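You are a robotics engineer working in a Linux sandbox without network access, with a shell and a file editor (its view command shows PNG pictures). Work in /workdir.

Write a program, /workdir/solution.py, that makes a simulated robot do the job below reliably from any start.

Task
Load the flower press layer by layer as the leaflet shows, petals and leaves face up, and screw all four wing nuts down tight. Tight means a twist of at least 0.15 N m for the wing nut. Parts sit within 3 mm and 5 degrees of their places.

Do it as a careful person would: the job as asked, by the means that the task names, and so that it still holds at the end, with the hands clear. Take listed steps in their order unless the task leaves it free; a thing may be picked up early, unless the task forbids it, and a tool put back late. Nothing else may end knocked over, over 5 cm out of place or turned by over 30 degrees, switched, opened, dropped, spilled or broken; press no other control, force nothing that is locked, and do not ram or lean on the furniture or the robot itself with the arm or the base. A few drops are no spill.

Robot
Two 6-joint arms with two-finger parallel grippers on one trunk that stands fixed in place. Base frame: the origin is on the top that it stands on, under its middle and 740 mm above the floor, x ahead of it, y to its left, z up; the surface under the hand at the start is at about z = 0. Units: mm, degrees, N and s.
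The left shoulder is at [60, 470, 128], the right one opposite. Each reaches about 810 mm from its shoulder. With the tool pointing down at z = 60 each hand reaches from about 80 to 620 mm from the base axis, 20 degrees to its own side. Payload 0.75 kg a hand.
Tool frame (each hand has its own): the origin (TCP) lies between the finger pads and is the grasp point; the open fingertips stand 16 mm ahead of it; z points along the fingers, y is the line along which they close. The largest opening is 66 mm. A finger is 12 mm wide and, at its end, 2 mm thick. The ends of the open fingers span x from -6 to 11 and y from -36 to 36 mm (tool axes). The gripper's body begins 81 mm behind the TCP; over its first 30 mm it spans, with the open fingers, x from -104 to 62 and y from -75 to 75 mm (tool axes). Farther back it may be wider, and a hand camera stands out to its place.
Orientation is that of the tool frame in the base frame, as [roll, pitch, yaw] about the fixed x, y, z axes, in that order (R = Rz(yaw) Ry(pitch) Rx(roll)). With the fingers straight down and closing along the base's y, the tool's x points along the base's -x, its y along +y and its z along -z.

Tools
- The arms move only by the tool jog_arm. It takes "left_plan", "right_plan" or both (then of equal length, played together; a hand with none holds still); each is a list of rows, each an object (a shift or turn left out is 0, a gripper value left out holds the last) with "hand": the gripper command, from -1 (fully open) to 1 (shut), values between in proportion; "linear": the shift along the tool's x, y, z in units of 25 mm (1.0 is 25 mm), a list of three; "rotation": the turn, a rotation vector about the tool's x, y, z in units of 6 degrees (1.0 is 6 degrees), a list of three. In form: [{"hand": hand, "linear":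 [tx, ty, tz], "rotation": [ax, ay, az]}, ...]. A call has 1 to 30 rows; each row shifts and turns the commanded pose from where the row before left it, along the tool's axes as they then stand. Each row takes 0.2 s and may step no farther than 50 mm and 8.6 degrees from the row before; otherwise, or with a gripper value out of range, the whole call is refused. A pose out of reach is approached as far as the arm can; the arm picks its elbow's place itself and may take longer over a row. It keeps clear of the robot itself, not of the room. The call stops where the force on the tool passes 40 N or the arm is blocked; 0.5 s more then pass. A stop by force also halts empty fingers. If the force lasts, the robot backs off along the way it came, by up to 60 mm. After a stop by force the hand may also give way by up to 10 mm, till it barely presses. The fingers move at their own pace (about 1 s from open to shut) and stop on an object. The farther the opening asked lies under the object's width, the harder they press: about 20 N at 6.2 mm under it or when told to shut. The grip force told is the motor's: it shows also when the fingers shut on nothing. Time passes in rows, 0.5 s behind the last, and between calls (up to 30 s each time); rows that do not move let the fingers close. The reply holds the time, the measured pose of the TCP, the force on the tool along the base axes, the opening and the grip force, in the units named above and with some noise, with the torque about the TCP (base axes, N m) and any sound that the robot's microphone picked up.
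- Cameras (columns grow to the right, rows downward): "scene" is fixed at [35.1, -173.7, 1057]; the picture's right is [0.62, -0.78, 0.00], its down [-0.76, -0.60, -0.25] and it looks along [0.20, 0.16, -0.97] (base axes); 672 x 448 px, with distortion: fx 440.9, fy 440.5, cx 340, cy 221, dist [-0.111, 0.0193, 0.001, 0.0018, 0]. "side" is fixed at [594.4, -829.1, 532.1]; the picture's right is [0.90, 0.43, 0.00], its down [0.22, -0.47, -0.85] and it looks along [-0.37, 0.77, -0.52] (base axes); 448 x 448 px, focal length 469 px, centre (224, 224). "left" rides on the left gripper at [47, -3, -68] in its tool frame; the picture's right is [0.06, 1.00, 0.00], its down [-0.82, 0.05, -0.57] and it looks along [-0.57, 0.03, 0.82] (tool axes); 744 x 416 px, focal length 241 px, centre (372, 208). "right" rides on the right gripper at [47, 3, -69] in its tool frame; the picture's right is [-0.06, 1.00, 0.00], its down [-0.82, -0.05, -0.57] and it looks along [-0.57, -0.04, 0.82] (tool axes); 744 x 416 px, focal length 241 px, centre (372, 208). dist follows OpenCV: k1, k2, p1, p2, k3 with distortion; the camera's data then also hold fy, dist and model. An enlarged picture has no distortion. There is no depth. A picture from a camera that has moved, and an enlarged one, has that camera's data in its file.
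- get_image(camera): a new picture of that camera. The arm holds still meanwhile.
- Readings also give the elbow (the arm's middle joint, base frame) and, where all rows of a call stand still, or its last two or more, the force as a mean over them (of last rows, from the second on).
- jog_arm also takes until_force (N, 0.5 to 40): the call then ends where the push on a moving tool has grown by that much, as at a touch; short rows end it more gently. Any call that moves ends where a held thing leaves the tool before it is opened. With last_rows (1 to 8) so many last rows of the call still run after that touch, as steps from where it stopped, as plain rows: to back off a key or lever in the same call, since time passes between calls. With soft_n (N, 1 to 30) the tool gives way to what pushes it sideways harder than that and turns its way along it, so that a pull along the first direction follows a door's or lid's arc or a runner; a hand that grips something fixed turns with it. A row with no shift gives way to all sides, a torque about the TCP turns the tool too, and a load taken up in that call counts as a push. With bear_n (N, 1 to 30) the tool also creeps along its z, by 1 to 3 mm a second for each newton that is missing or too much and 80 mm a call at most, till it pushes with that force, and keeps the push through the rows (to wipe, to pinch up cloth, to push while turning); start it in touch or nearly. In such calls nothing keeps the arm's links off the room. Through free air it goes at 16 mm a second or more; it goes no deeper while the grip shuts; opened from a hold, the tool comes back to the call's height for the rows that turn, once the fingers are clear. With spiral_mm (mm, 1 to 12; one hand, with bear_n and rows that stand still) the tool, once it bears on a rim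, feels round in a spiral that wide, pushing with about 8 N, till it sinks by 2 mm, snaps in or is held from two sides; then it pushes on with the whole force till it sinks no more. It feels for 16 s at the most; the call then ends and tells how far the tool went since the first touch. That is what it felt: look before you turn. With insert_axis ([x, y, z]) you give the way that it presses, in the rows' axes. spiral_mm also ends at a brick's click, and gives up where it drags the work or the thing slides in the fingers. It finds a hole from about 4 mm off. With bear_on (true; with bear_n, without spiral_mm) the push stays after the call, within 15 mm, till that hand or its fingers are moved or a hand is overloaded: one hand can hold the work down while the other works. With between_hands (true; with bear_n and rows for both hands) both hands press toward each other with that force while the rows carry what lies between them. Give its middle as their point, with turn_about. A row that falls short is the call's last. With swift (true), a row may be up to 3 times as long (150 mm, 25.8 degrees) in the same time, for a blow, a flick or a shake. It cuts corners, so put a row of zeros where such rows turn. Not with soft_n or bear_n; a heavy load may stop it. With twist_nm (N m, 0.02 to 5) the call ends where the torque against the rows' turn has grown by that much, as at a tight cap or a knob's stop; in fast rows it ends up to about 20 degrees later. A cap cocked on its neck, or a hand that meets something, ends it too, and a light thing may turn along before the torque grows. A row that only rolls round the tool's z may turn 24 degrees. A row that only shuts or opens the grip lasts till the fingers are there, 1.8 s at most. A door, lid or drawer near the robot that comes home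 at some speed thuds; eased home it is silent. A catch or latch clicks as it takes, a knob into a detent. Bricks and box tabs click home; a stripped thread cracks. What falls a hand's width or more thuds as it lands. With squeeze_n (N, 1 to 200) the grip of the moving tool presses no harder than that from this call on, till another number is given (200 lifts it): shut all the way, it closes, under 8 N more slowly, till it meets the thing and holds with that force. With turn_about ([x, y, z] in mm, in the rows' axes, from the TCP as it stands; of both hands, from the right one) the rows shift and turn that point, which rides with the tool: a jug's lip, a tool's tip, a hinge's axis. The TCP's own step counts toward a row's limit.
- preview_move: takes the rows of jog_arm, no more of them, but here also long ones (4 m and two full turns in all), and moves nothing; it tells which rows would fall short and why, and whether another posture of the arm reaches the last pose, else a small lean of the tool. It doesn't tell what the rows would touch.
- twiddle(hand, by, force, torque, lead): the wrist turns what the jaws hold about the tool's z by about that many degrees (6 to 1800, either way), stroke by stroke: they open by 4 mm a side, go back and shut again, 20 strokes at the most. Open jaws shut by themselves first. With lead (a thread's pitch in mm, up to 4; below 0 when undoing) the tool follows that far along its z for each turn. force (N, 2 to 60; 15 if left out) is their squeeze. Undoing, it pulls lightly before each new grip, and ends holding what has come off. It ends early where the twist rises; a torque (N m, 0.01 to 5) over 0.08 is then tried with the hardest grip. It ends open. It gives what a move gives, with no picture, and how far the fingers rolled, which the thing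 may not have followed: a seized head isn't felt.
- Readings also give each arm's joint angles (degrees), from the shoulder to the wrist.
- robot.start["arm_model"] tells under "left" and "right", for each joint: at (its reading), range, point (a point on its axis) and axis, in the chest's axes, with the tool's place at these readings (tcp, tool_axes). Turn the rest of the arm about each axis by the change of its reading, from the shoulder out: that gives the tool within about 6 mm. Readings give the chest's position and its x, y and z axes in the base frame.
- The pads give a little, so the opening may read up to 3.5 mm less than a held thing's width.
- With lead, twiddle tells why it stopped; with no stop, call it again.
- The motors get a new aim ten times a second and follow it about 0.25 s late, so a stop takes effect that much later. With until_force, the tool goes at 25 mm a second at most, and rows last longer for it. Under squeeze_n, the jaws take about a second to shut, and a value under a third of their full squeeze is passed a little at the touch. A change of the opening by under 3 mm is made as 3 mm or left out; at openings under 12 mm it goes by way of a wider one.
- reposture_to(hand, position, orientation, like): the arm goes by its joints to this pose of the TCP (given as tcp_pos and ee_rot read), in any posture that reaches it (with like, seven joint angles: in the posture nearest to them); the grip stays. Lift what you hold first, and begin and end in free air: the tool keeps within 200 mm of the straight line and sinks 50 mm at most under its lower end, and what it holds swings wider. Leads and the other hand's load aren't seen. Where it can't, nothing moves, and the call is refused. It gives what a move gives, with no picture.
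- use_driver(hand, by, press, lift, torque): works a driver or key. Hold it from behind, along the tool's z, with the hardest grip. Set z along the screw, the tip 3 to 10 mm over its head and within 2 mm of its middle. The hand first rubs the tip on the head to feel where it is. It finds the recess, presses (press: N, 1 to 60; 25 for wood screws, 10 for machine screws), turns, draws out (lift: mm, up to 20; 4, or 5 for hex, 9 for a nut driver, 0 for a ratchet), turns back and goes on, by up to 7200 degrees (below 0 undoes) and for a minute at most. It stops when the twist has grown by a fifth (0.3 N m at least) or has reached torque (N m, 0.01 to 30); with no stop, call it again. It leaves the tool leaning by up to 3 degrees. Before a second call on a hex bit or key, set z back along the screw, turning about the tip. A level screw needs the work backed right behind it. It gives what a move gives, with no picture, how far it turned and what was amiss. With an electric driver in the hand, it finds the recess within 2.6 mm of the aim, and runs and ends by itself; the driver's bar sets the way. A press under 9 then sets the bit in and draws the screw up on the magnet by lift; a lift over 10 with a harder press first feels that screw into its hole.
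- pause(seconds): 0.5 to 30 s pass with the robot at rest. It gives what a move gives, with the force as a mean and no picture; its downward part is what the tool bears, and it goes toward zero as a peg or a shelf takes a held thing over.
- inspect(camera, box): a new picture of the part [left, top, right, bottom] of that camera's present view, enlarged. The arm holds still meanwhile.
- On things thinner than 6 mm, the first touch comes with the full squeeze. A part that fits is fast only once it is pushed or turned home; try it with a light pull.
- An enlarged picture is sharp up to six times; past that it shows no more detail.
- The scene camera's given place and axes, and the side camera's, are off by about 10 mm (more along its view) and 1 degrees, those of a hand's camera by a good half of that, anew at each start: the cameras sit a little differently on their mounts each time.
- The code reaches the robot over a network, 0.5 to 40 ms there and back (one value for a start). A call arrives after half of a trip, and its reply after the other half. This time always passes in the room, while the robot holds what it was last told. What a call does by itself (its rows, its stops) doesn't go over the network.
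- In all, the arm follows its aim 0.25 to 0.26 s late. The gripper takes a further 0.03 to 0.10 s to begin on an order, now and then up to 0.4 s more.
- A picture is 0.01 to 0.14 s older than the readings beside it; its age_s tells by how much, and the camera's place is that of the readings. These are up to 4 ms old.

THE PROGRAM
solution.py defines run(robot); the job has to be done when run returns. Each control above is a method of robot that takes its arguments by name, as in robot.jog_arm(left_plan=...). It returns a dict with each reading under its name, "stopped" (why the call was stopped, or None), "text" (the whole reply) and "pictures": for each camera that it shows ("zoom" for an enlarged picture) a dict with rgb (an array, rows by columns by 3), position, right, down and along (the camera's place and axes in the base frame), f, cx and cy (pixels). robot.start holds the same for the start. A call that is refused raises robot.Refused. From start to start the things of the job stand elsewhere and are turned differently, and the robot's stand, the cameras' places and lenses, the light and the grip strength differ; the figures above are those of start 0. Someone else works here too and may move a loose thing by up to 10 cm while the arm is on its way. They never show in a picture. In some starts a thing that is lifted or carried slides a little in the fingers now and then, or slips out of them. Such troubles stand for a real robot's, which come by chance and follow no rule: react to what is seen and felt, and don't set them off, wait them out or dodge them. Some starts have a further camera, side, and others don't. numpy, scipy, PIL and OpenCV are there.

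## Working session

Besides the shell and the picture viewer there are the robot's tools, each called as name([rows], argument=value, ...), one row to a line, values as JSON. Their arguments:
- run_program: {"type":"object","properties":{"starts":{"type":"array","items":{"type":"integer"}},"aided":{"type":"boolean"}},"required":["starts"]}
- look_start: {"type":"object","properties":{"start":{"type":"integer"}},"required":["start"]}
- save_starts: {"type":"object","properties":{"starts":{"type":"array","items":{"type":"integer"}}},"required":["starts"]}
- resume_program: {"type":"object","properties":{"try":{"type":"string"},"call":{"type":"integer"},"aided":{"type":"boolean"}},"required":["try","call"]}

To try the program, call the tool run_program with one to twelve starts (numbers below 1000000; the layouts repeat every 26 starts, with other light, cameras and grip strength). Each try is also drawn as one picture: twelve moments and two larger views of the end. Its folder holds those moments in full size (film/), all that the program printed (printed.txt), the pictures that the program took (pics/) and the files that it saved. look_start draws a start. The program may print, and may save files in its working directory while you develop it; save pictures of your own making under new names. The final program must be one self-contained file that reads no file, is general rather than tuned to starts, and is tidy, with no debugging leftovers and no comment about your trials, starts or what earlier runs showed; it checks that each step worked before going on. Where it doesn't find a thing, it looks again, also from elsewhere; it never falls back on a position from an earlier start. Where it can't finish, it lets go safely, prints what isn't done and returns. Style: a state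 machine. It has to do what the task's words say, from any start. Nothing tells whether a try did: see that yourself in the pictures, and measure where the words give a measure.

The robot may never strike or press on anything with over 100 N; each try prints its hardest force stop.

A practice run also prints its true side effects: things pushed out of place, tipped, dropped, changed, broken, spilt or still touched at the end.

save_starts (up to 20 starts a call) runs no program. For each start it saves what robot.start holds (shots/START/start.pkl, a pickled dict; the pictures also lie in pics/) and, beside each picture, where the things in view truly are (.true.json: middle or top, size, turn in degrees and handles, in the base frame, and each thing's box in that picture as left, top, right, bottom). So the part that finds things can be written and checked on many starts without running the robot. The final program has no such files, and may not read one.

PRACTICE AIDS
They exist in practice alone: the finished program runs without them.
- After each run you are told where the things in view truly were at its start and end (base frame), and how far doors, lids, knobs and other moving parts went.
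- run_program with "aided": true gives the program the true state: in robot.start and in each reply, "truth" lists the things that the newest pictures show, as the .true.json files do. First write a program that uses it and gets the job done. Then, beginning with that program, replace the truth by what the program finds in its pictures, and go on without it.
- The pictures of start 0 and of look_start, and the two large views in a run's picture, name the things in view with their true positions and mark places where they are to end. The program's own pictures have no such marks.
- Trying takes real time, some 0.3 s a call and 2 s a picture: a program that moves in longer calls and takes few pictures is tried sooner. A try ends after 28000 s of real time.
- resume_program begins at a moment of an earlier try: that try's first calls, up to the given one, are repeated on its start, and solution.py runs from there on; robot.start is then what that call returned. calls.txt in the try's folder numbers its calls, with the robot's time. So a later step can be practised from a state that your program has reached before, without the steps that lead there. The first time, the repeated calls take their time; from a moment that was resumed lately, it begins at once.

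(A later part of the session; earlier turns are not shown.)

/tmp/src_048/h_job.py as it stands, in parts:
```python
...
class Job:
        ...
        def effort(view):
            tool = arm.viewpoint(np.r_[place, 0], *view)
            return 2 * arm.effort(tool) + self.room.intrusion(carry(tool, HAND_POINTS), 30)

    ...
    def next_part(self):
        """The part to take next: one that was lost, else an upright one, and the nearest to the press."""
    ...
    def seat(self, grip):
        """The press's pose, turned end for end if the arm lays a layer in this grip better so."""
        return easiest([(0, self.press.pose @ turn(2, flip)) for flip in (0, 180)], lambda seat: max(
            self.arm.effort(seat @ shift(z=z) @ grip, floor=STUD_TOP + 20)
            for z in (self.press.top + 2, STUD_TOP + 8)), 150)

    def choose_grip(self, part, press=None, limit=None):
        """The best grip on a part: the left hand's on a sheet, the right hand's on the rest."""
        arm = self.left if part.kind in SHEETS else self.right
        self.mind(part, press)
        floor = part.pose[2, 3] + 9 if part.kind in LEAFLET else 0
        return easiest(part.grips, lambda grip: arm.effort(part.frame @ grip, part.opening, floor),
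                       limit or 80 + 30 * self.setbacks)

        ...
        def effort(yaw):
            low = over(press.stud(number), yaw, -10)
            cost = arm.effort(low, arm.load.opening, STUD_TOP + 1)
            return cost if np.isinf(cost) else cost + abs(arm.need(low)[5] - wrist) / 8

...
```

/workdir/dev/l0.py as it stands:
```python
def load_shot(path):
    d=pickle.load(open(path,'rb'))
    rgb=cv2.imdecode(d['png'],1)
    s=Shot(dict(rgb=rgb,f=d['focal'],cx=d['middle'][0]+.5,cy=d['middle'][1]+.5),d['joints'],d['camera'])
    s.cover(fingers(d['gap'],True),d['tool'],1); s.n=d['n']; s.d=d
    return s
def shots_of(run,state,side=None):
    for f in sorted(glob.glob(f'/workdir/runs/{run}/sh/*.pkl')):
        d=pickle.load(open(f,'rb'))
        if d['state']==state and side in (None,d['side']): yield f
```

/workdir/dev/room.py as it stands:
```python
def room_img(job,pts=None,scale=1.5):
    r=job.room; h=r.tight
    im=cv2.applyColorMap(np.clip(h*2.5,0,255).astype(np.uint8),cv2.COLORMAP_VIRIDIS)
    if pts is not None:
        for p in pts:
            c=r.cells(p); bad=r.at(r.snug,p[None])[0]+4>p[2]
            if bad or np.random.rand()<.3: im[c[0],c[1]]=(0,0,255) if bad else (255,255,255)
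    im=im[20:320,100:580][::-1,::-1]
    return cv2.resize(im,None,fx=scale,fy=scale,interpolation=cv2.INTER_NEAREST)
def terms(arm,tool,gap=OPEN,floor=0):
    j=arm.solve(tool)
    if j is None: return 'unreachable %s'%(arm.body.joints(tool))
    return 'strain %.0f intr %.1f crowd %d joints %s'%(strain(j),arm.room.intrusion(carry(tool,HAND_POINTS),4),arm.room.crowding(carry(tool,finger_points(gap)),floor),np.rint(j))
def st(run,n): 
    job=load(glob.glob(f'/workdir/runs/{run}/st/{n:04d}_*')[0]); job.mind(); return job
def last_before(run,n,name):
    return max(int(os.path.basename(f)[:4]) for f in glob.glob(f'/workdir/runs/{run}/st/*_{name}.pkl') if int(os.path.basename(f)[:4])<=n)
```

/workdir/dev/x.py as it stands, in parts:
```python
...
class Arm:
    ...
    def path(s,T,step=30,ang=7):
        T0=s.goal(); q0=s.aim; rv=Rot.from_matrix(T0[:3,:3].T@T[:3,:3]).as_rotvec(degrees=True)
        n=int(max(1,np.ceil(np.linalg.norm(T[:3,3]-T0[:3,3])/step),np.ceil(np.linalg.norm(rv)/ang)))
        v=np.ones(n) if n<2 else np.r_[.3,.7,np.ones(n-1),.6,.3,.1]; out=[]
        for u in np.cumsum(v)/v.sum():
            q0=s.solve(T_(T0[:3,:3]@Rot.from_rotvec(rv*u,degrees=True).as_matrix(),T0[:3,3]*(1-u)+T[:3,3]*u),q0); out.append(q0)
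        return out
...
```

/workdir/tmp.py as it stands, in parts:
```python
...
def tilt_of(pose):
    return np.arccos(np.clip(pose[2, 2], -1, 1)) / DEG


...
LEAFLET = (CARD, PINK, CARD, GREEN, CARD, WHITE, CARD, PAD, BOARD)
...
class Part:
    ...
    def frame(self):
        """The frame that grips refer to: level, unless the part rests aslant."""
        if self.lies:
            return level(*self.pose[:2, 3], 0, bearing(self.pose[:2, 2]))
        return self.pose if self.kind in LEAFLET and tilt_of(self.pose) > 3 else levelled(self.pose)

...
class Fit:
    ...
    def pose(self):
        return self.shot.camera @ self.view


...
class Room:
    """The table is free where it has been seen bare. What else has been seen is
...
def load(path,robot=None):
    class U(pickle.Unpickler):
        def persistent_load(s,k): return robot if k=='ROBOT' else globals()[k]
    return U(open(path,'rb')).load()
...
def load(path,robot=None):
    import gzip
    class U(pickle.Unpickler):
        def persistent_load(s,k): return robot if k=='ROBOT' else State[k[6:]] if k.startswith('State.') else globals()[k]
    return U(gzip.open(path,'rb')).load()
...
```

run_program(starts=[0,3,4,5,7,9,12,15,22,23,2,25], aided=true)

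```text
start 0: the program ran to its end; ended at 991 s after 541 calls; force stops 0; side effects: none; picture: runs/048_start0/film.png
truly, at the start (base frame, mm): press base middle [299.0, -99.0, 37.0], turned -4.0 degrees; press card middle [181.0, 56.0, 18.0], turned 9.0 degrees; blotter middle [338.0, 177.0, 17.0], turned 9.0 degrees; press card middle [165.0, 144.0, 18.0], turned 11.0 degrees; blotter middle [305.0, 354.0, 17.0], turned 12.0 degrees; press card middle [148.0, 233.0, 18.0], turned 12.0 degrees; blotter middle [354.0, 88.0, 17.0], turned 12.0 degrees; press card middle [132.0, 321.0, 18.0], turned 9.0 degrees; press pad middle [321.0, 265.0, 19.0], turned 11.0 degrees; top board middle [465.0, -259.0, 19.0], turned -82.0 degrees; collar middle [464.0, -47.0, 5.0], turned -123.0 degrees; collar middle [186.0, -185.0, 5.0], turned -80.0 degrees; collar middle [292.0, -318.0, 5.0], turned -16.0 degrees; collar middle [274.0, -276.0, 5.0], turned -7.0 degrees; wing nut middle [129.0, -61.0, 7.0], turned 88.0 degrees; wing nut middle [191.0, -244.0, 7.0], turned -99.0 degrees
truly, at the end (base frame, mm): press base middle [260.0, -64.0, 37.0], turned -19.0 degrees; press card middle [259.0, -63.0, 23.0], turned 161.0 degrees; blotter middle [259.0, -64.0, 26.0], turned 161.0 degrees; press card middle [261.0, -64.0, 28.0], turned 161.0 degrees; blotter middle [259.0, -66.0, 31.0], turned 161.0 degrees; press card middle [260.0, -64.0, 33.0], turned 161.0 degrees; blotter middle [259.0, -65.0, 36.0], turned 161.0 degrees; press card middle [258.0, -64.0, 38.0], turned 161.0 degrees; press pad middle [321.0, 265.0, 19.0], turned 11.0 degrees; top board middle [465.0, -259.0, 19.0], turned -82.0 degrees; collar middle [464.0, -47.0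, 5.0], turned -123.0 degrees; collar middle [186.0, -185.0, 5.0], turned -80.0 degrees; collar middle [292.0, -318.0, 5.0], turned -16.0 degrees; collar middle [274.0, -276.0, 5.0], turned -7.0 degrees; wing nut middle [129.0, -61.0, 7.0], turned 88.0 degrees; wing nut middle [191.0, -244.0, 7.0], turned -99.0 degrees
[257] LAY_LAYER: there is no room for the hand
[317] LAY_LAYER: there is no room for the hand
[341] LAY_LAYER: there is no room for the hand
[493] LAY_LAYER: there is no room for the hand
[517] LAY_LAYER: there is no room for the hand
[541] LAY_LAYER: there is no room for the hand
stop at RECOVER 541 991.3
calls 541 time 991.3

start 3: the program ran to its end; ended at 771 s after 456 calls; force stops 0; side effects: none; picture: runs/048_start3/film.png
truly, at the start (base frame, mm): press base middle [374.0, -107.0, 37.0], turned 107.0 degrees; press card middle [187.0, 94.0, 18.0], turned -10.0 degrees; blotter middle [374.0, 157.0, 17.0], turned -10.0 degrees; press card middle [200.0, 183.0, 18.0], turned -9.0 degrees; blotter middle [401.0, 335.0, 17.0], turned -7.0 degrees; press card middle [213.0, 272.0, 18.0], turned -7.0 degrees; blotter middle [361.0, 68.0, 17.0], turned -7.0 degrees; press card middle [227.0, 361.0, 18.0], turned -10.0 degrees; press pad middle [388.0, 246.0, 19.0], turned -9.0 degrees; top board middle [453.0, -347.0, 19.0], turned 162.0 degrees; collar middle [488.0, -90.0, 5.0], turned 101.0 degrees; collar middle [276.0, -132.0, 5.0], turned -32.0 degrees; collar middle [167.0, -192.0, 5.0], turned 78.0 degrees; collar middle [148.0, -149.0, 5.0], turned 5.0 degrees; wing nut middle [213.0, -257.0, 7.0], turned 65.0 degrees; wing nut middle [261.0, -193.0, 7.0], turned 161.0 degrees
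truly, at the end (base frame, mm): press base middle [234.0, -61.0, 37.0], turned 144.0 degrees; press card middle [236.0, -61.0, 24.0], turned -36.0 degrees; blotter middle [235.0, -61.0, 26.0], turned -35.0 degrees; press card middle [235.0, -61.0, 29.0], turned -36.0 degrees; blotter middle [401.0, 335.0, 17.0], turned -7.0 degrees; press card middle [213.0, 272.0, 18.0], turned -7.0 degrees; blotter middle [361.0, 68.0, 17.0], turned -7.0 degrees; press card middle [227.0, 361.0, 18.0], turned -10.0 degrees; press pad middle [388.0, 246.0, 19.0], turned -9.0 degrees; top board middle [453.0, -347.0, 19.0], turned 162.0 degrees; collar middle [488.0, -90.0, 5.0], turned 101.0 degrees; collar middle [298.0, -255.0, 5.0], turned -40.0 degrees; collar middle [167.0, -192.0, 5.0], turned 78.0 degrees; collar middle [148.0, -149.0, 5.0], turned 5.0 degrees; wing nut middle [213.0, -257.0, 7.0], turned 65.0 degrees; wing nut middle [261.0, -193.0, 7.0], turned 161.0 degrees
[63] MOVE_PRESS: the collar is not where it was
[278] LAY_LAYER: the pink blotter hangs aslant in the fingers
[340] LAY_LAYER: there is no room for the hand
[365] LAY_LAYER: there is no room for the hand
[397] LAY_LAYER: there is no room for the hand
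[456] LAY_LAYER: there is no room for the hand
stop at RECOVER 456 771.1
calls 456 time 771.1

start 4: the program ran to its end; ended at 725 s after 417 calls; force stops 0; side effects: none; picture: runs/048_start4/film.png
truly, at the start (base frame, mm): press base middle [336.0, 77.0, 37.0], turned 159.0 degrees; press card middle [256.0, 234.0, 18.0], turned 1.0 degrees; blotter middle [427.0, 332.0, 17.0], turned 1.0 degrees; press card middle [251.0, 324.0, 18.0], turned 3.0 degrees; blotter middle [419.0, 512.0, 17.0], turned 4.0 degrees; press card middle [247.0, 414.0, 18.0], turned 4.0 degrees; blotter middle [431.0, 242.0, 17.0], turned 4.0 degrees; press card middle [243.0, 504.0, 18.0], turned 1.0 degrees; press pad middle [423.0, 422.0, 19.0], turned 3.0 degrees; top board middle [448.0, -100.0, 19.0], turned 106.0 degrees; collar middle [162.0, 166.0, 5.0], turned -81.0 degrees; collar middle [282.0, -87.0, 5.0], turned 96.0 degrees; collar middle [87.0, -199.0, 5.0], turned -6.0 degrees; collar middle [364.0, -218.0, 5.0], turned -79.0 degrees; wing nut middle [73.0, -39.0, 7.0], turned -145.0 degrees; wing nut middle [308.0, -129.0, 7.0], turned 87.0 degrees
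truly, at the end (base frame, mm): press base middle [232.0, -57.0, 37.0], turned 161.0 degrees; press card middle [231.0, -59.0, 24.0], turned 161.0 degrees; blotter middle [232.0, -57.0, 26.0], turned -19.0 degrees; press card middle [231.0, -58.0, 29.0], turned 161.0 degrees; blotter middle [419.0, 512.0, 17.0], turned 4.0 degrees; press card middle [247.0, 414.0, 18.0], turned 4.0 degrees; blotter middle [431.0, 242.0, 17.0], turned 4.0 degrees; press card middle [243.0, 504.0, 18.0], turned 1.0 degrees; press pad middle [423.0, 422.0, 19.0], turned 3.0 degrees; top board middle [448.0, -100.0, 19.0], turned 106.0 degrees; collar middle [162.0, 166.0, 5.0], turned -81.0 degrees; collar middle [272.0, -187.0, 5.0], turned 97.0 degrees; collar middle [87.0, -199.0, 5.0], turned -6.0 degrees; collar middle [364.0, -218.0, 5.0], turned -79.0 degrees; wing nut middle [73.0, -39.0, 7.0], turned -145.0 degrees; wing nut middle [185.0, -178.0, 10.0], turned 91.0 degrees
[335] LAY_LAYER: there is no room for the hand
[359] LAY_LAYER: there is no room for the hand
[392] LAY_LAYER: there is no room for the hand
[417] LAY_LAYER: there is no room for the hand
stop at RECOVER 417 725.2
calls 417 time 725.2

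start 5: the program ran to its end; ended at 2981 s after 1961 calls; force stops 0; side effects: none; picture: runs/048_start5/film.png
truly, at the start (base frame, mm): press base middle [443.0, -244.0, 37.0], turned 3.0 degrees; press card middle [193.0, 207.0, 18.0], turned -16.0 degrees; blotter middle [386.0, 249.0, 17.0], turned -16.0 degrees; press card middle [216.0, 294.0, 18.0], turned -15.0 degrees; blotter middle [432.0, 423.0, 17.0], turned -13.0 degrees; press card middle [239.0, 381.0, 18.0], turned -13.0 degrees; blotter middle [363.0, 162.0, 17.0], turned -13.0 degrees; press card middle [262.0, 468.0, 18.0], turned -16.0 degrees; press pad middle [409.0, 336.0, 19.0], turned -15.0 degrees; top board middle [429.0, -409.0, 19.0], turned -156.0 degrees; collar middle [417.0, -157.0, 5.0], turned -44.0 degrees; collar middle [274.0, 35.0, 5.0], turned -128.0 degrees; collar middle [350.0, 2.0, 5.0], turned -132.0 degrees; collar middle [293.0, -238.0, 5.0], turned 154.0 degrees; wing nut middle [415.0, -94.0, 7.0], turned 150.0 degrees; wing nut middle [273.0, -196.0, 7.0], turned -178.0 degrees
truly, at the end (base frame, mm): press base middle [263.0, -63.0, 37.0], turned -34.0 degrees; press card middle [263.0, -62.0, 23.0], turned -35.0 degrees; blotter middle [261.0, -64.0, 26.0], turned 145.0 degrees; press card middle [262.0, -65.0, 28.0], turned 146.0 degrees; blotter middle [262.0, -62.0, 31.0], turned 145.0 degrees; press card middle [263.0, -62.0, 33.0], turned 145.0 degrees; blotter middle [263.0, -64.0, 36.0], turned 146.0 degrees; press card middle [264.0, -63.0, 38.0], turned 145.0 degrees; press pad middle [263.0, -63.0, 42.0], turned 145.0 degrees; top board middle [263.0, -63.0, 63.0], turned 146.0 degrees; collar middle [330.0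, -74.0, 61.0], turned 7.0 degrees; collar middle [299.0, -120.0, 61.0], turned -152.0 degrees; collar middle [227.0, -5.0, 61.0], turned -108.0 degrees; collar middle [196.0, -51.0, 61.0], turned -140.0 degrees; wing nut middle [330.0, -75.0, 75.0], turned -31.0 degrees; wing nut middle [298.0, -121.0, 75.0], turned 144.0 degrees
The press is loaded and screwed down.
calls 1961 time 2981.2

start 7: the program ran to its end; ended at 2395 s after 1534 calls; force stops 0; side effects: none; picture: runs/048_start7/film.png
truly, at the start (base frame, mm): press base middle [127.0, -61.0, 37.0], turned 102.0 degrees; press card middle [252.0, 125.0, 18.0], turned 2.0 degrees; blotter middle [422.0, 225.0, 17.0], turned 2.0 degrees; press card middle [246.0, 215.0, 18.0], turned 4.0 degrees; blotter middle [411.0, 405.0, 17.0], turned 5.0 degrees; press card middle [240.0, 304.0, 18.0], turned 5.0 degrees; blotter middle [427.0, 136.0, 17.0], turned 5.0 degrees; press card middle [235.0, 394.0, 18.0], turned 2.0 degrees; press pad middle [416.0, 315.0, 19.0], turned 4.0 degrees; top board middle [435.0, -305.0, 19.0], turned -127.0 degrees; collar middle [270.0, -387.0, 5.0], turned 34.0 degrees; collar middle [265.0, -440.0, 5.0], turned -133.0 degrees; collar middle [305.0, -120.0, 5.0], turned 145.0 degrees; collar middle [455.0, -117.0, 5.0], turned 174.0 degrees; wing nut middle [151.0, -217.0, 7.0], turned 41.0 degrees; wing nut middle [233.0, -246.0, 7.0], turned 21.0 degrees
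truly, at the end (base frame, mm): press base middle [219.0, -65.0, 37.0], turned 38.0 degrees; press card middle [219.0, -64.0, 23.0], turned 39.0 degrees; blotter middle [219.0, -65.0, 26.0], turned 39.0 degrees; press card middle [220.0, -65.0, 29.0], turned 40.0 degrees; blotter middle [220.0, -66.0, 31.0], turned 39.0 degrees; press card middle [219.0, -65.0, 33.0], turned 40.0 degrees; blotter middle [218.0, -65.0, 36.0], turned -140.0 degrees; press card middle [220.0, -66.0, 38.0], turned 39.0 degrees; press pad middle [219.0, -66.0, 42.0], turned 38.0 degrees; top board middle [219.0, -66.0, 64.0], turned -143.0 degrees; collar middle [251.0, -6.0, 61.0], turned 98.0 degrees; collar middle [188.0, -125.0, 61.0], turned -133.0 degrees; collar middle [285.0, -50.0, 61.0], turned 107.0 degrees; collar middle [152.0, -81.0, 61.0], turned -113.0 degrees; wing nut middle [285.0, -49.0, 75.0], turned 84.0 degrees; wing nut middle [153.0, -81.0, 75.0], turned 149.0 degrees
[1054] FETCH_PART: the wing nut has not stayed where it was put
[1439] TIGHTEN: the nut is not to be seen on its stud
[1473] TIGHTEN: the nut is not to be seen on its stud
[1506] TIGHTEN: the nut is not to be seen on its stud
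[1534] TIGHTEN: the nut is not to be seen on its stud
stop at RECOVER 1534 2395.3
calls 1534 time 2395.3

start 9: the program ran to its end; ended at 783 s after 485 calls; force stops 0; side effects: press card is still touched; press card does not stay where it was left; picture: runs/048_start9/film.png
truly, at the start (base frame, mm): press base middle [279.0, -42.0, 37.0], turned 86.0 degrees; press card middle [237.0, 100.0, 18.0], turned 7.0 degrees; blotter middle [398.0, 215.0, 17.0], turned 7.0 degrees; press card middle [224.0, 189.0, 18.0], turned 8.0 degrees; blotter middle [372.0, 393.0, 17.0], turned 10.0 degrees; press card middle [211.0, 278.0, 18.0], turned 10.0 degrees; blotter middle [411.0, 125.0, 17.0], turned 10.0 degrees; press card middle [198.0, 367.0, 18.0], turned 7.0 degrees; press pad middle [385.0, 304.0, 19.0], turned 8.0 degrees; top board middle [456.0, -251.0, 19.0], turned -74.0 degrees; collar middle [96.0, -283.0, 5.0], turned 150.0 degrees; collar middle [418.0, 23.0, 5.0], turned -57.0 degrees; collar middle [269.0, -362.0, 5.0], turned -107.0 degrees; collar middle [485.0, -392.0, 5.0], turned 99.0 degrees; wing nut middle [438.0, -73.0, 7.0], turned 159.0 degrees; wing nut middle [339.0, -213.0, 7.0], turned -79.0 degrees
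truly, at the end (base frame, mm): press base middle [217.0, -74.0, 37.0], turned 55.0 degrees; press card middle [217.0, -75.0, 23.0], turned 56.0 degrees; blotter middle [218.0, -74.0, 26.0], turned 56.0 degrees; press card middle [215.0, -73.0, 28.0], turned 56.0 degrees; blotter middle [217.0, -75.0, 31.0], turned 55.0 degrees; press card middle [216.0, -74.0, 33.0], turned 55.0 degrees; blotter middle [218.0, -75.0, 36.0], turned -124.0 degrees; press card middle [217.0, -74.0, 103.0], turned 56.0 degrees; press pad middle [385.0, 304.0, 19.0], turned 8.0 degrees; top board middle [456.0, -251.0, 19.0], turned -74.0 degrees; collar middle [96.0, -283.0, 5.0], turned 150.0 degrees; collar middle [418.0, 23.0, 5.0], turned -57.0 degrees; collar middle [269.0, -362.0, 5.0], turned -107.0 degrees; collar middle [485.0, -392.0, 5.0], turned 99.0 degrees; wing nut middle [438.0, -73.0, 7.0], turned 159.0 degrees; wing nut middle [339.0, -213.0, 7.0], turned -79.0 degrees
[384] LAY_LAYER: the card hangs aslant in the fingers
   [386] jog_arm stopped: stopped in row 20 (left hand): the arm was blocked (upper arm on something outside); the commanded pose is now the measured one
[386] RECOVER: stopped in row 20 (left hand): the arm was blocked (upper arm on something outside); the commanded pose is now the measured one
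[434] LAY_LAYER: the card hangs aslant in the fingers
[485] LAY_LAYER: the card hangs aslant in the fingers
stop at RECOVER 485 782.7
calls 485 time 782.7

start 12: the program ran to its end; ended at 1434 s after 906 calls; force stops 0; side effects: none; picture: runs/048_start12/film.png
truly, at the start (base frame, mm): press base middle [313.0, 31.0, 37.0], turned 121.0 degrees; press card middle [254.0, 213.0, 18.0], turned -5.0 degrees; blotter middle [436.0, 290.0, 17.0], turned -5.0 degrees; press card middle [260.0, 302.0, 18.0], turned -4.0 degrees; blotter middle [448.0, 470.0, 17.0], turned -2.0 degrees; press card middle [266.0, 392.0, 18.0], turned -2.0 degrees; blotter middle [430.0, 201.0, 17.0], turned -2.0 degrees; press card middle [273.0, 482.0, 18.0], turned -5.0 degrees; press pad middle [442.0, 380.0, 19.0], turned -4.0 degrees; top board middle [385.0, -265.0, 19.0], turned -29.0 degrees; collar middle [104.0, -349.0, 5.0], turned 179.0 degrees; collar middle [284.0, -117.0, 5.0], turned 112.0 degrees; collar middle [80.0, -145.0, 5.0], turned 129.0 degrees; collar middle [207.0, -230.0, 5.0], turned 131.0 degrees; wing nut middle [88.0, -11.0, 7.0], turned -42.0 degrees; wing nut middle [338.0, -152.0, 7.0], turned 141.0 degrees
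truly, at the end (base frame, mm): press base middle [243.0, -42.0, 37.0], turned 148.0 degrees; press card middle [244.0, -43.0, 23.0], turned 148.0 degrees; blotter middle [243.0, -43.0, 26.0], turned -33.0 degrees; press card middle [244.0, -41.0, 28.0], turned 148.0 degrees; blotter middle [242.0, -42.0, 31.0], turned 147.0 degrees; press card middle [243.0, -43.0, 33.0], turned 148.0 degrees; blotter middle [243.0, -42.0, 35.0], turned -32.0 degrees; press card middle [242.0, -43.0, 38.0], turned 148.0 degrees; press pad middle [244.0, -42.0, 42.0], turned 148.0 degrees; top board middle [244.0, -41.0, 63.0], turned 148.0 degrees; collar middle [104.0, -349.0, 5.0], turned 179.0 degrees; collar middle [206.0, 15.0, 61.0], turned -175.0 degrees; collar middle [280.0, -99.0, 61.0], turned 103.0 degrees; collar middle [177.0, -32.0, 61.0], turned -150.0 degrees; wing nut middle [88.0, -11.0, 7.0], turned -42.0 degrees; wing nut middle [381.0, -408.0, 10.0], turned 168.0 degrees
[688] SET_COLLAR: stopped in row 13 (right hand): the held thing left the tool; the commanded pose is now the measured one
[812] CHOOSE: there is no room for the hand
[843] CHOOSE: there is no room for the hand
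[872] CHOOSE: there is no room for the hand
[906] FETCH_PART: the arm fell short
stop at RECOVER 906 1433.7
calls 906 time 1433.7

start 15: the program ran to its end; ended at 1044 s after 622 calls; force stops 0; side effects: none; picture: runs/048_start15/film.png
truly, at the start (base frame, mm): press base middle [411.0, -154.0, 37.0], turned 95.0 degrees; press card middle [200.0, 48.0, 18.0], turned -5.0 degrees; blotter middle [380.0, 128.0, 17.0], turned -5.0 degrees; press card middle [205.0, 138.0, 18.0], turned -3.0 degrees; blotter middle [391.0, 308.0, 17.0], turned -2.0 degrees; press card middle [210.0, 228.0, 18.0], turned -2.0 degrees; blotter middle [375.0, 38.0, 17.0], turned -2.0 degrees; press card middle [215.0, 318.0, 18.0], turned -5.0 degrees; press pad middle [386.0, 218.0, 19.0], turned -3.0 degrees; top board middle [475.0, -406.0, 19.0], turned -98.0 degrees; collar middle [333.0, -262.0, 5.0], turned 67.0 degrees; collar middle [128.0, -277.0, 5.0], turned -75.0 degrees; collar middle [487.0, -159.0, 5.0], turned -147.0 degrees; collar middle [273.0, -32.0, 5.0], turned -78.0 degrees; wing nut middle [324.0, -187.0, 7.0], turned -16.0 degrees; wing nut middle [225.0, -261.0, 7.0], turned 178.0 degrees
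truly, at the end (base frame, mm): press base middle [230.0, -84.0, 37.0], turned 155.0 degrees; press card middle [230.0, -86.0, 23.0], turned -24.0 degrees; blotter middle [230.0, -86.0, 26.0], turned -25.0 degrees; press card middle [231.0, -83.0, 28.0], turned -26.0 degrees; blotter middle [231.0, -83.0, 31.0], turned 155.0 degrees; press card middle [231.0, -83.0, 33.0], turned 156.0 degrees; blotter middle [229.0, -85.0, 36.0], turned -25.0 degrees; press card middle [231.0, -84.0, 38.0], turned 155.0 degrees; press pad middle [386.0, 218.0, 19.0], turned -3.0 degrees; top board middle [475.0, -406.0, 19.0], turned -98.0 degrees; collar middle [333.0, -262.0, 5.0], turned 67.0 degrees; collar middle [128.0, -277.0, 5.0], turned -75.0 degrees; collar middle [487.0, -159.0, 5.0], turned -147.0 degrees; collar middle [127.0, -186.0, 5.0], turned -76.0 degrees; wing nut middle [312.0, -320.0, 7.0], turned -173.0 degrees; wing nut middle [225.0, -261.0, 7.0], turned 178.0 degrees
[340] LAY_LAYER: there is no room for the hand
[364] LAY_LAYER: there is no room for the hand
[549] LAY_LAYER: there is no room for the hand
[573] LAY_LAYER: there is no room for the hand
[597] LAY_LAYER: there is no room for the hand
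[622] LAY_LAYER: there is no room for the hand
stop at RECOVER 622 1044.1
calls 622 time 1044.1

start 22: the program ran to its end; ended at 729 s after 429 calls; force stops 0; side effects: none; picture: runs/048_start22/film.png
truly, at the start (base frame, mm): press base middle [315.0, -135.0, 37.0], turned 98.0 degrees; press card middle [184.0, 19.0, 18.0], turned -7.0 degrees; blotter middle [368.0, 93.0, 17.0], turned -7.0 degrees; press card middle [192.0, 108.0, 18.0], turned -5.0 degrees; blotter middle [384.0, 272.0, 17.0], turned -4.0 degrees; press card middle [201.0, 198.0, 18.0], turned -4.0 degrees; blotter middle [360.0, 3.0, 17.0], turned -4.0 degrees; press card middle [209.0, 288.0, 18.0], turned -7.0 degrees; press pad middle [376.0, 182.0, 19.0], turned -5.0 degrees; top board middle [400.0, -334.0, 19.0], turned 109.0 degrees; collar middle [410.0, -75.0, 5.0], turned 53.0 degrees; collar middle [282.0, -439.0, 5.0], turned 118.0 degrees; collar middle [284.0, -301.0, 5.0], turned 148.0 degrees; collar middle [441.0, -165.0, 5.0], turned -4.0 degrees; wing nut middle [179.0, -80.0, 7.0], turned -156.0 degrees; wing nut middle [154.0, -215.0, 7.0], turned 166.0 degrees
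truly, at the end (base frame, mm): press base middle [223.0, -114.0, 37.0], turned 154.0 degrees; press card middle [223.0, -114.0, 24.0], turned 154.0 degrees; blotter middle [224.0, -114.0, 26.0], turned -26.0 degrees; press card middle [224.0, -114.0, 29.0], turned -26.0 degrees; blotter middle [384.0, 272.0, 17.0], turned -4.0 degrees; press card middle [201.0, 198.0, 18.0], turned -4.0 degrees; blotter middle [360.0, 3.0, 17.0], turned -4.0 degrees; press card middle [209.0, 288.0, 18.0], turned -7.0 degrees; press pad middle [376.0, 182.0, 19.0], turned -5.0 degrees; top board middle [400.0, -334.0, 19.0], turned 109.0 degrees; collar middle [410.0, -75.0, 5.0], turned 53.0 degrees; collar middle [282.0, -439.0, 5.0], turned 118.0 degrees; collar middle [284.0, -301.0, 5.0], turned 148.0 degrees; collar middle [441.0, -165.0, 5.0], turned -4.0 degrees; wing nut middle [314.0, -531.0, 10.0], turned 134.0 degrees; wing nut middle [154.0, -215.0, 7.0], turned 166.0 degrees
[104] MOVE_PRESS: the wing nut has not stayed where it was put
[357] LAY_LAYER: there is no room for the hand
[381] LAY_LAYER: there is no room for the hand
[405] LAY_LAYER: there is no room for the hand
[429] LAY_LAYER: there is no room for the hand
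stop at RECOVER 429 728.8
calls 429 time 728.8

start 23: the program ran to its end; ended at 2834 s after 1858 calls; force stops 0; side effects: none; picture: runs/048_start23/film.png
truly, at the start (base frame, mm): press base middle [431.0, -151.0, 37.0], turned -119.0 degrees; press card middle [226.0, 128.0, 18.0], turned -6.0 degrees; blotter middle [409.0, 203.0, 17.0], turned -6.0 degrees; press card middle [234.0, 217.0, 18.0], turned -5.0 degrees; blotter middle [424.0, 382.0, 17.0], turned -3.0 degrees; press card middle [241.0, 307.0, 18.0], turned -3.0 degrees; blotter middle [401.0, 113.0, 17.0], turned -3.0 degrees; press card middle [248.0, 397.0, 18.0], turned -6.0 degrees; press pad middle [416.0, 293.0, 19.0], turned -5.0 degrees; top board middle [398.0, -323.0, 19.0], turned 159.0 degrees; collar middle [282.0, -121.0, 5.0], turned 152.0 degrees; collar middle [374.0, 35.0, 5.0], turned -56.0 degrees; collar middle [359.0, -499.0, 5.0], turned 147.0 degrees; collar middle [126.0, -295.0, 5.0], turned 161.0 degrees; wing nut middle [226.0, -114.0, 7.0], turned 29.0 degrees; wing nut middle [171.0, -140.0, 7.0], turned 4.0 degrees
truly, at the end (base frame, mm): press base middle [236.0, -40.0, 37.0], turned 163.0 degrees; press card middle [236.0, -42.0, 23.0], turned -16.0 degrees; blotter middle [236.0, -42.0, 26.0], turned -16.0 degrees; press card middle [235.0, -40.0, 28.0], turned -16.0 degrees; blotter middle [237.0, -39.0, 31.0], turned 164.0 degrees; press card middle [237.0, -39.0, 33.0], turned 164.0 degrees; blotter middle [236.0, -41.0, 36.0], turned -17.0 degrees; press card middle [237.0, -40.0, 38.0], turned 163.0 degrees; press pad middle [236.0, -40.0, 42.0], turned -17.0 degrees; top board middle [237.0, -40.0, 63.0],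 turned -17.0 degrees; collar middle [303.0, -31.0, 61.0], turned -137.0 degrees; collar middle [288.0, -85.0, 61.0], turned 16.0 degrees; collar middle [170.0, -49.0, 61.0], turned -117.0 degrees; collar middle [185.0, 4.0, 61.0], turned 135.0 degrees; wing nut middle [288.0, -85.0, 75.0], turned 58.0 degrees; wing nut middle [169.0, -49.0, 75.0], turned 39.0 degrees
[732] SET_COLLAR: the fingers missed the collar
[1178] CHOOSE: no wing nut is to be seen
The press is loaded and screwed down.
calls 1858 time 2833.5

start 2: the program ran to its end; ended at 2653 s after 1664 calls; force stops 0; side effects: none; picture: runs/048_start2/film.png
truly, at the start (base frame, mm): press base middle [304.0, 70.0, 37.0], turned -169.0 degrees; press card middle [243.0, 240.0, 18.0], turned -8.0 degrees; blotter middle [428.0, 308.0, 17.0], turned -8.0 degrees; press card middle [254.0, 329.0, 18.0], turned -7.0 degrees; blotter middle [450.0, 487.0, 17.0], turned -5.0 degrees; press card middle [265.0, 419.0, 18.0], turned -5.0 degrees; blotter middle [418.0, 219.0, 17.0], turned -5.0 degrees; press card middle [276.0, 508.0, 18.0], turned -8.0 degrees; press pad middle [439.0, 397.0, 19.0], turned -7.0 degrees; top board middle [425.0, -143.0, 19.0], turned 145.0 degrees; collar middle [187.0, -258.0, 5.0], turned 115.0 degrees; collar middle [476.0, -27.0, 5.0], turned 87.0 degrees; collar middle [328.0, -366.0, 5.0], turned 156.0 degrees; collar middle [70.0, -188.0, 5.0], turned -84.0 degrees; wing nut middle [113.0, -12.0, 7.0], turned -163.0 degrees; wing nut middle [287.0, -109.0, 7.0], turned 163.0 degrees
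truly, at the end (base frame, mm): press base middle [214.0, -73.0, 37.0], turned -125.0 degrees; press card middle [214.0, -72.0, 23.0], turned 55.0 degrees; blotter middle [213.0, -72.0, 26.0], turned -126.0 degrees; press card middle [215.0, -72.0, 28.0], turned 55.0 degrees; blotter middle [216.0, -72.0, 31.0], turned 54.0 degrees; press card middle [214.0, -74.0, 33.0], turned 55.0 degrees; blotter middle [216.0, -73.0, 36.0], turned -125.0 degrees; press card middle [214.0, -74.0, 38.0], turned 54.0 degrees; press pad middle [214.0, -74.0, 42.0], turned 54.0 degrees; top board middle [214.0, -73.0, 64.0], turned 55.0 degrees; collar middle [156.0, -107.0, 61.0], turned -172.0 degrees; collar middle [228.0, -6.0, 61.0], turned -156.0 degrees; collar middle [201.0, -140.0, 61.0], turned -139.0 degrees; collar middle [272.0, -39.0, 61.0], turned -11.0 degrees; wing nut middle [156.0, -107.0, 75.0], turned -101.0 degrees; wing nut middle [273.0, -38.0, 75.0], turned 72.0 degrees
[312] LAY_LAYER: stopped in row 7 (left hand): the held thing left the tool; the commanded pose is now the measured one
[490] LAY_LAYER: no pad is to be seen
[912] FETCH_PART: the wing nut has not stayed where it was put
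[1073] FETCH_PART: stopped in row 4 (right hand): the held thing left the tool; the commanded pose is now the measured one
[1243] FETCH_PART: the wing nut has not stayed where it was put
[1664] TIGHTEN: the nut is not to be seen on its stud
stop at RECOVER 1664 2653.4
calls 1664 time 2653.4

start 25: the program ran to its end; ended at 1030 s after 635 calls; force stops 0; side effects: none; picture: runs/048_start25/film.png
truly, at the start (base frame, mm): press base middle [395.0, 65.0, 37.0], turned 9.0 degrees; press card middle [252.0, 230.0, 18.0], turned -3.0 degrees; blotter middle [430.0, 316.0, 17.0], turned -3.0 degrees; press card middle [254.0, 320.0, 18.0], turned -1.0 degrees; blotter middle [434.0, 496.0, 17.0], turned 0.0 degrees; press card middle [256.0, 410.0, 18.0], turned 0.0 degrees; blotter middle [428.0, 226.0, 17.0], turned 0.0 degrees; press card middle [258.0, 500.0, 18.0], turned -3.0 degrees; press pad middle [432.0, 406.0, 19.0], turned -1.0 degrees; top board middle [404.0, -238.0, 19.0], turned 172.0 degrees; collar middle [265.0, -396.0, 5.0], turned 28.0 degrees; collar middle [454.0, -100.0, 5.0], turned 102.0 degrees; collar middle [248.0, 37.0, 5.0], turned -106.0 degrees; collar middle [501.0, -66.0, 5.0], turned -14.0 degrees; wing nut middle [221.0, -48.0, 7.0], turned 108.0 degrees; wing nut middle [314.0, -53.0, 7.0], turned 129.0 degrees
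truly, at the end (base frame, mm): press base middle [245.0, -54.0, 37.0], turned -32.0 degrees; press card middle [245.0, -54.0, 23.0], turned 148.0 degrees; blotter middle [244.0, -54.0, 26.0], turned 148.0 degrees; press card middle [246.0, -54.0, 28.0], turned 148.0 degrees; blotter middle [244.0, -54.0, 31.0], turned 148.0 degrees; press card middle [246.0, -54.0, 33.0], turned 148.0 degrees; blotter middle [244.0, -55.0, 36.0], turned -32.0 degrees; press card middle [360.0, 352.0, 19.0], turned -90.0 degrees; press pad middle [432.0, 406.0, 19.0], turned -1.0 degrees; top board middle [404.0, -238.0, 19.0], turned 172.0 degrees; collar middle [265.0, -396.0, 5.0], turned 28.0 degrees; collar middle [454.0, -100.0, 5.0], turned 102.0 degrees; collar middle [264.0, -185.0, 5.0], turned -106.0 degrees; collar middle [501.0, -66.0, 5.0], turned -14.0 degrees; wing nut middle [183.0, -145.0, 10.0], turned 127.0 degrees; wing nut middle [215.0, -218.0, 7.0], turned 92.0 degrees
[127] MOVE_PRESS: stopped in row 4 (right hand): the held thing left the tool; the commanded pose is now the measured one
[161] MOVE_PRESS: the wing nut is not where it was
[234] MOVE_PRESS: stopped in row 3 (right hand): the held thing left the tool; the commanded pose is now the measured one
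[387] LAY_LAYER: there is no room for the hand
[412] LAY_LAYER: there is no room for the hand
[635] LAY_LAYER: stopped in row 21 (left hand): the held thing left the tool; the commanded pose is now the measured one
stop at RECOVER 635 1029.6
calls 635 time 1029.6
```

```bash
cd /workdir; ls runs | tail -14; for s in 0 3 4 15 22 25; do echo "--- $s"; grep -n "TROUBLE" -B3 runs/048_start$s/trace.txt | cut -c1-150 | head -8; done
```

```text
046_start7
047_start2
048_start0
048_start12
048_start15
048_start2
048_start22
048_start23
048_start25
048_start3
048_start4
048_start5
048_start7
048_start9
--- 0
122-    [256] sight_press card s=0.97 n=467 (259.0 -63.8 28.3 y-19.3 t0.3) 
123-    [257] sight press s=0.93 n=414 (257.1 -63.5 0.4 y-19.6 t0.2) 
124-[257 468s] == LAY_LAYER left L3 C0 N0 (257.2 -63.3 0.4 y-19.6 t0.0)
125:[257 468s] !! TROUBLE there is no room for the hand
--
152-    [316] sight_press green_blotter s=0.97 n=455 (256.5 -65.4 30.9 y-20.0 t0.3) 
153-    [317] sight press s=0.91 n=395 (257.2 -63.7 0.3 y-19.5 t0.1) 
154-[317 576s] == LAY_LAYER left L4 C0 N0 (257.1 -63.6 0.3 y-19.5 t0.0)
--- 3
39-[58 102s] == MOVE_PRESS right L0 C0 N0 (376.5 -109.6 0.0 y107.3 t0.0)
40-    [60] pick collar s=0.79 n=260 (277.8 -134.2 1.6 y0.0 t0.6) 
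41-    [63] pick collar s=0.01 n=359 (275.5 -136.7 1.7 y0.0 t0.6) 
42:[63 112s] !! TROUBLE the collar is not where it was
--
149-    [274] check_load pink_blotter s=0.98 n=372 (240.3 -63.6 80.5 y144.0 t0.4) 
150-    [276] check_load pink_blotter s=0.95 n=357 (239.5 -64.5 65.2 y143.5 t5.4) 
151-    [278] check_load pink_blotter s=0.99 n=347 (239.8 -60.9 79.7 y143.7 t14.4) 
--- 4
146-    [334] sight_press card s=0.84 n=454 (230.8 -59.1 29.2 y160.5 t0.4) 
147-    [335] sight press s=0.94 n=424 (231.2 -58.3 1.4 y160.5 t0.5) 
148-[335 559s] == LAY_LAYER left L3 C0 N0 (231.8 -58.2 1.4 y160.5 t0.0)
149:[335 559s] !! TROUBLE there is no room for the hand
--
163-    [358] sight_press green_blotter s=0.88 n=424 (231.1 -59.6 30.1 y160.3 t0.3) 
164-    [359] sight press s=0.94 n=439 (231.5 -58.5 1.8 y160.4 t0.4) 
165-[359 608s] == LAY_LAYER left L3 C0 N0 (232.0 -58.2 1.8 y160.4 t0.0)
--- 15
152-    [339] sight_press card s=0.99 n=445 (225.7 -82.7 27.9 y155.1 t0.1) 
153-    [340] sight press s=0.97 n=424 (224.4 -82.7 0.2 y154.9 t0.1) 
154-[340 548s] == LAY_LAYER left L3 C0 N0 (224.3 -82.7 0.2 y154.9 t0.0)
155:[340 548s] !! TROUBLE there is no room for the hand
--
169-    [363] sight_press green_blotter s=0.99 n=418 (225.9 -82.6 29.0 y155.1 t0.3) 
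170-    [364] sight press s=0.93 n=438 (224.7 -82.8 0.3 y154.8 t0.1) 
171-[364 598s] == LAY_LAYER left L3 C0 N0 (224.8 -82.7 0.3 y154.8 t0.0)
--- 22
50-[100 168s]    creep 3 calls, miss [-0.66 -0.15  0.09]
51-    [104] fit_small_part collar s=0.41 n=71 (314.7 -520.1 8.9 y121.9 t91.7) 
52-    [104] fit_small_part wing_nut s=0.34 n=99 (313.6 -525.0 10.7 y141.3 t118.1) 
53:[104 172s] !! TROUBLE the wing nut has not stayed where it was put
--
170-    [356] sight_press card s=0.99 n=448 (221.5 -115.7 28.0 y153.2 t0.1) 
171-    [357] sight press s=0.96 n=425 (220.6 -115.5 0.3 y153.1 t0.2) 
172-[357 579s] == LAY_LAYER left L3 C0 N0 (220.9 -115.4 0.3 y153.1 t0.0)
--- 25
76-    [120] pick wing_nut s=0.74 n=231 (213.9 -52.0 4.3 y107.4 t88.3) 
77-[122 226s]    creep 2 calls, miss [1.03 0.48 0.58]
78-    [126] check_load wing_nut s=0.70 n=177 (212.6 -56.9 9.4 y106.8 t88.8) 
79:[127 233s] !! TROUBLE stopped in row 4 (right hand): the held thing left the tool; the commanded pose is now the measured one
--
102-[159 272s] parts top board(404.0 -239.8 -0.7 y171.9 t0.0) wing nut(208.6 -55.6 -0.2 y118.0 t0.0) collar(247.4 35.8 -0.9 y-0.0 t0.1) wing nut(306.2
103-[159 272s] == MOVE_PRESS right L0 C0 N0 (394.3 63.6 0.0 y9.3 t0.0)
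104-    [161] pick wing_nut s=0.19 n=117 (218.4 -52.9 -0.2 y109.7 t0.0) 
```

```bash
cd /workdir && python3 - <<'EOF'
import sys; sys.path.insert(0,'dev'); from sub import *
sub('h_job.py','floor = part.pose[2, 3] + 9 if part.kind in LEAFLET else 0','floor = 0 if part.on_table else Room.CLUTTER')
EOF
./mk.sh; cat > dev/t1.py <<'EOF'
for run in sorted(glob.glob('/workdir/runs/048_*')):
    out=[]
    for f in sorted(glob.glob(run+'/st/*LAY_LAYER.pkl')):
        job=load(f); job.troubles=Counter()
        try:
            p=job.next_part(); g=job.choose_grip(p); job.seat(g); a=job.arm
            out.append('%s:%d/%d'%(f[-18:-14],a.effort(p.frame@g,p.opening,0 if p.on_table else 25),180-tilt_of(g)))
        except Trouble as e: out.append(f[-18:-14]+' '+str(e))
    print(run[-11:],*out)
EOF
cat solution.py dev/l0.py dev/room.py dev/t1.py > tmp.py && python3 tmp.py; grep -n "TIGHTEN" -A8 runs/048_start7/trace.txt | cut -c1-150 | head -60
```

```text
2209 solution.py
/048_start0 0141:0/21 0183:0/21 0222:0/21 0257:0/21 0281:0/21 0317:0/21 0341:0/21 0366:0/21 0411:0/21 0449:1/21 0493:0/21 0517:0/21 0541:0/21
048_start12 0279:0/21 0316:9/21 0353:0/21 0394:0/10 0430:0/21 0468:0/21 0505:0/21 0540:0/21 0603:0/12
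048_start15 0233:0/21 0272:0/21 0308:0/21 0340:0/21 0364:0/21 0388:0/21 0426:0/21 0463:0/21 0509:0/21 0549:0/21 0573:0/21 0597:0/21 0622:0/21
/048_start2 0192:0/21 0227:11/21 0263:0/21 0296:0/21 0336:10/10 0374:0/21 0408:4/21 0454:0/21 0490 no pad is to be seen 0512:0/21 0562:0/12
048_start22 0220:0/21 0264:0/21 0321:0/21 0357:0/21 0381:0/21 0405:0/21 0429:0/21
048_start23 0273:0/21 0304:3/21 0337:0/21 0371:0/21 0409:0/21 0444:0/21 0484:0/21 0521:9/21 0566:0/12
048_start25 0349:0/21 0387:0/21 0412:0/21 0437:0/21 0476:0/21 0511:0/21 0551:0/21 0585:1/21 0619:0/21
/048_start3 0210:0/21 0245:0/21 0309:0/21 0340:0/21 0365:0/21 0397:0/21 0423:0/21 0456:0/21
/048_start4 0223:0/21 0257:8/21 0293:0/21 0335:0/21 0359:0/21 0392:0/21 0417:0/21
/048_start5 0224:0/21 0269:0/21 0312:0/21 0351:0/10 0391:0/21 0429:0/21 0463:0/21 0507:0/10 0546:0/12
/048_start7 0223:0/21 0255:0/21 0289:0/21 0322:0/21 0355:0/21 0395:0/21 0432:0/21 0466:0/21 0506:0/12
/048_start9 0151:0/21 0187:0/21 0220:0/21 0253:0/21 0287:0/21 0322:0/21 0361:0/21 0413:0/21 0462:0/21
408:[1163 1920s] == TIGHTEN right L9 C4 N4 (214.2 -60.9 1.0 y38.7 t0.0)
409-    [1168] sight press s=0.97 n=213 (213.4 -61.9 1.0 y38.0 t0.8) 
410-    [1169] reach_nut wing_nut s=0.91 n=159 (279.4 -45.1 67.4 y96.4 t0.2) 
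411-    [1177] reach_nut wing_nut s=0.90 n=187 (279.5 -44.2 65.0 y96.3 t1.0) 
412-    [1180] reach_nut wing_nut s=0.87 n=188 (279.1 -43.8 62.6 y96.2 t2.5) 
413-[1183 1955s]    creep 3 calls, miss [-0.29  0.4  -0.27]
414:[1226 1996s] == TIGHTEN right L9 C4 N4 (212.7 -61.2 1.0 y38.0 t0.0)
415-    [1231] sight press s=0.97 n=246 (214.4 -61.9 0.7 y39.3 t0.3) 
416-    [1232] reach_nut wing_nut s=0.83 n=196 (280.4 -43.0 63.9 y-157.0 t0.6) 
417-    [1239] reach_nut wing_nut s=0.92 n=165 (279.8 -43.9 63.8 y-157.2 t1.2) 
418-    [1243] reach_nut wing_nut s=0.92 n=176 (279.8 -43.7 64.2 y-157.2 t1.2) 
419-[1246 2033s]    creep 3 calls, miss [ 0.76  0.74 -0.81]
420:[1284 2071s] == TIGHTEN right L9 C4 N4 (214.8 -62.2 0.7 y39.3 t0.0)
421-    [1288] sight press s=0.79 n=214 (217.5 -64.4 1.3 y36.7 t0.2) 
422-    [1289] reach_nut wing_nut s=0.93 n=179 (150.0 -78.7 67.4 y-159.1 t0.7) 
423-    [1295] reach_nut wing_nut s=0.87 n=168 (150.0 -78.6 65.7 y-159.4 t0.9) 
424-[1298 2092s]    creep 3 calls, miss [0.12 1.1  0.3 ]
425:[1364 2152s] == TIGHTEN right L9 C4 N4 (217.7 -64.6 1.3 y36.7 t0.0)
426-    [1369] sight press s=0.97 n=98 (215.4 -66.0 0.9 y36.4 t0.3) 
427-    [1370] reach_nut wing_nut s=0.88 n=170 (248.0 -5.4 65.1 y102.5 t2.1) 
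428-    [1374] reach_nut wing_nut s=0.87 n=179 (248.0 -4.4 62.4 y103.1 t2.4) 
429-[1377 2174s]    creep 3 calls, miss [0.48 0.42 0.54]
430:[1420 2216s] == TIGHTEN right L9 C4 N4 (215.4 -65.6 0.9 y36.4 t0.0)
431-    [1425] sight press s=0.97 n=98 (216.6 -65.5 0.6 y37.4 t0.3) 
432-    [1426] reach_nut wing_nut s=0.84 n=168 (248.3 -3.1 60.6 y91.0 t2.3) 
433-    [1433] reach_nut wing_nut s=0.88 n=178 (248.4 -1.5 59.1 y92.5 t2.5) 
434-    [1439] reach_nut wing_nut s=0.66 n=183 (248.6 1.1 55.4 y92.7 t4.7) 
435-[1439 2255s] !! TROUBLE the nut is not to be seen on its stud
436-[1439 2255s] == RECOVER right L9 C4 N4 (216.6 -65.1 0.6 y37.4 t0.0)
437-[1441 2258s] == FIND_PRESS right L9 C4 N4 (216.6 -65.1 0.6 y37.4 t0.0)
438-    [1445] find_press press s=0.86 n=371 (216.6 -65.4 2.5 y37.8 t1.2) 
--
445:[1463 2290s] == TIGHTEN right L9 C4 N4 (216.6 -65.5 0.0 y37.8 t0.0)
446-    [1465] sight press s=0.96 n=94 (216.8 -65.3 0.3 y37.4 t0.2) 
447-    [1466] reach_nut wing_nut s=0.73 n=186 (249.6 -1.9 58.7 y92.0 t1.5) 
448-    [1473] reach_nut wing_nut s=0.64 n=183 (248.2 0.8 54.7 y92.7 t0.5) 
449-[1473 2310s] !! TROUBLE the nut is not to be seen on its stud
450-[1473 2310s] == RECOVER right L9 C4 N4 (216.6 -65.1 0.3 y37.4 t0.0)
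451-[1475 2312s] == FIND_PRESS right L9 C4 N4 (216.6 -65.1 0.3 y37.4 t0.0)
452-    [1479] find_press press s=0.91 n=370 (216.3 -65.7 2.2 y37.8 t1.1) 
453-[1479 2318s] == SURVEY right L9 C4 N4 (216.3 -65.7 0.0 y37.8 t0.0)
--
461:[1498 2343s] == TIGHTEN right L9 C4 N4 (216.3 -65.7 0.0 y37.8 t0.0)
462-    [1500] sight press s=0.96 n=95 (216.8 -64.8 0.0 y37.2 t0.1) 
463-    [1501] reach_nut wing_nut s=0.76 n=183 (249.5 -1.2 57.5 y92.2 t1.7) 
464-    [1504] reach_nut wing_nut s=0.87 n=186 (248.6 -1.8 59.1 y91.2 t3.2) 
465-    [1506] reach_nut wing_nut s=0.66 n=182 (248.6 1.3 55.2 y92.6 t4.8) 
466-[1506 2356s] !! TROUBLE the nut is not to be seen on its stud
467-[1506 2356s] == RECOVER right L9 C4 N4 (216.7 -64.8 0.0 y37.2 t0.0)
468-[1508 2358s] == FIND_PRESS right L9 C4 N4 (216.7 -64.8 0.0 y37.2 t0.0)
469-    [1512] find_press press s=0.85 n=378 (216.4 -65.1 0.6 y37.8 t0.1) 
--
478:[1531 2390s] == TIGHTEN right L9 C4 N4 (216.4 -65.1 0.0 y37.8 t0.0)
479-    [1533] sight press s=0.96 n=94 (216.9 -65.2 0.1 y37.3 t0.2) 
480-    [1534] reach_nut wing_nut s=0.52 n=181 (249.7 -2.1 59.1 y-112.1 t4.9) 
481-[1534 2395s] !! TROUBLE the nut is not to be seen on its stud
482-[1534 2395s] == RECOVER right L9 C4 N4 (216.7 -65.1 0.1 y37.3 t0.0)
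```

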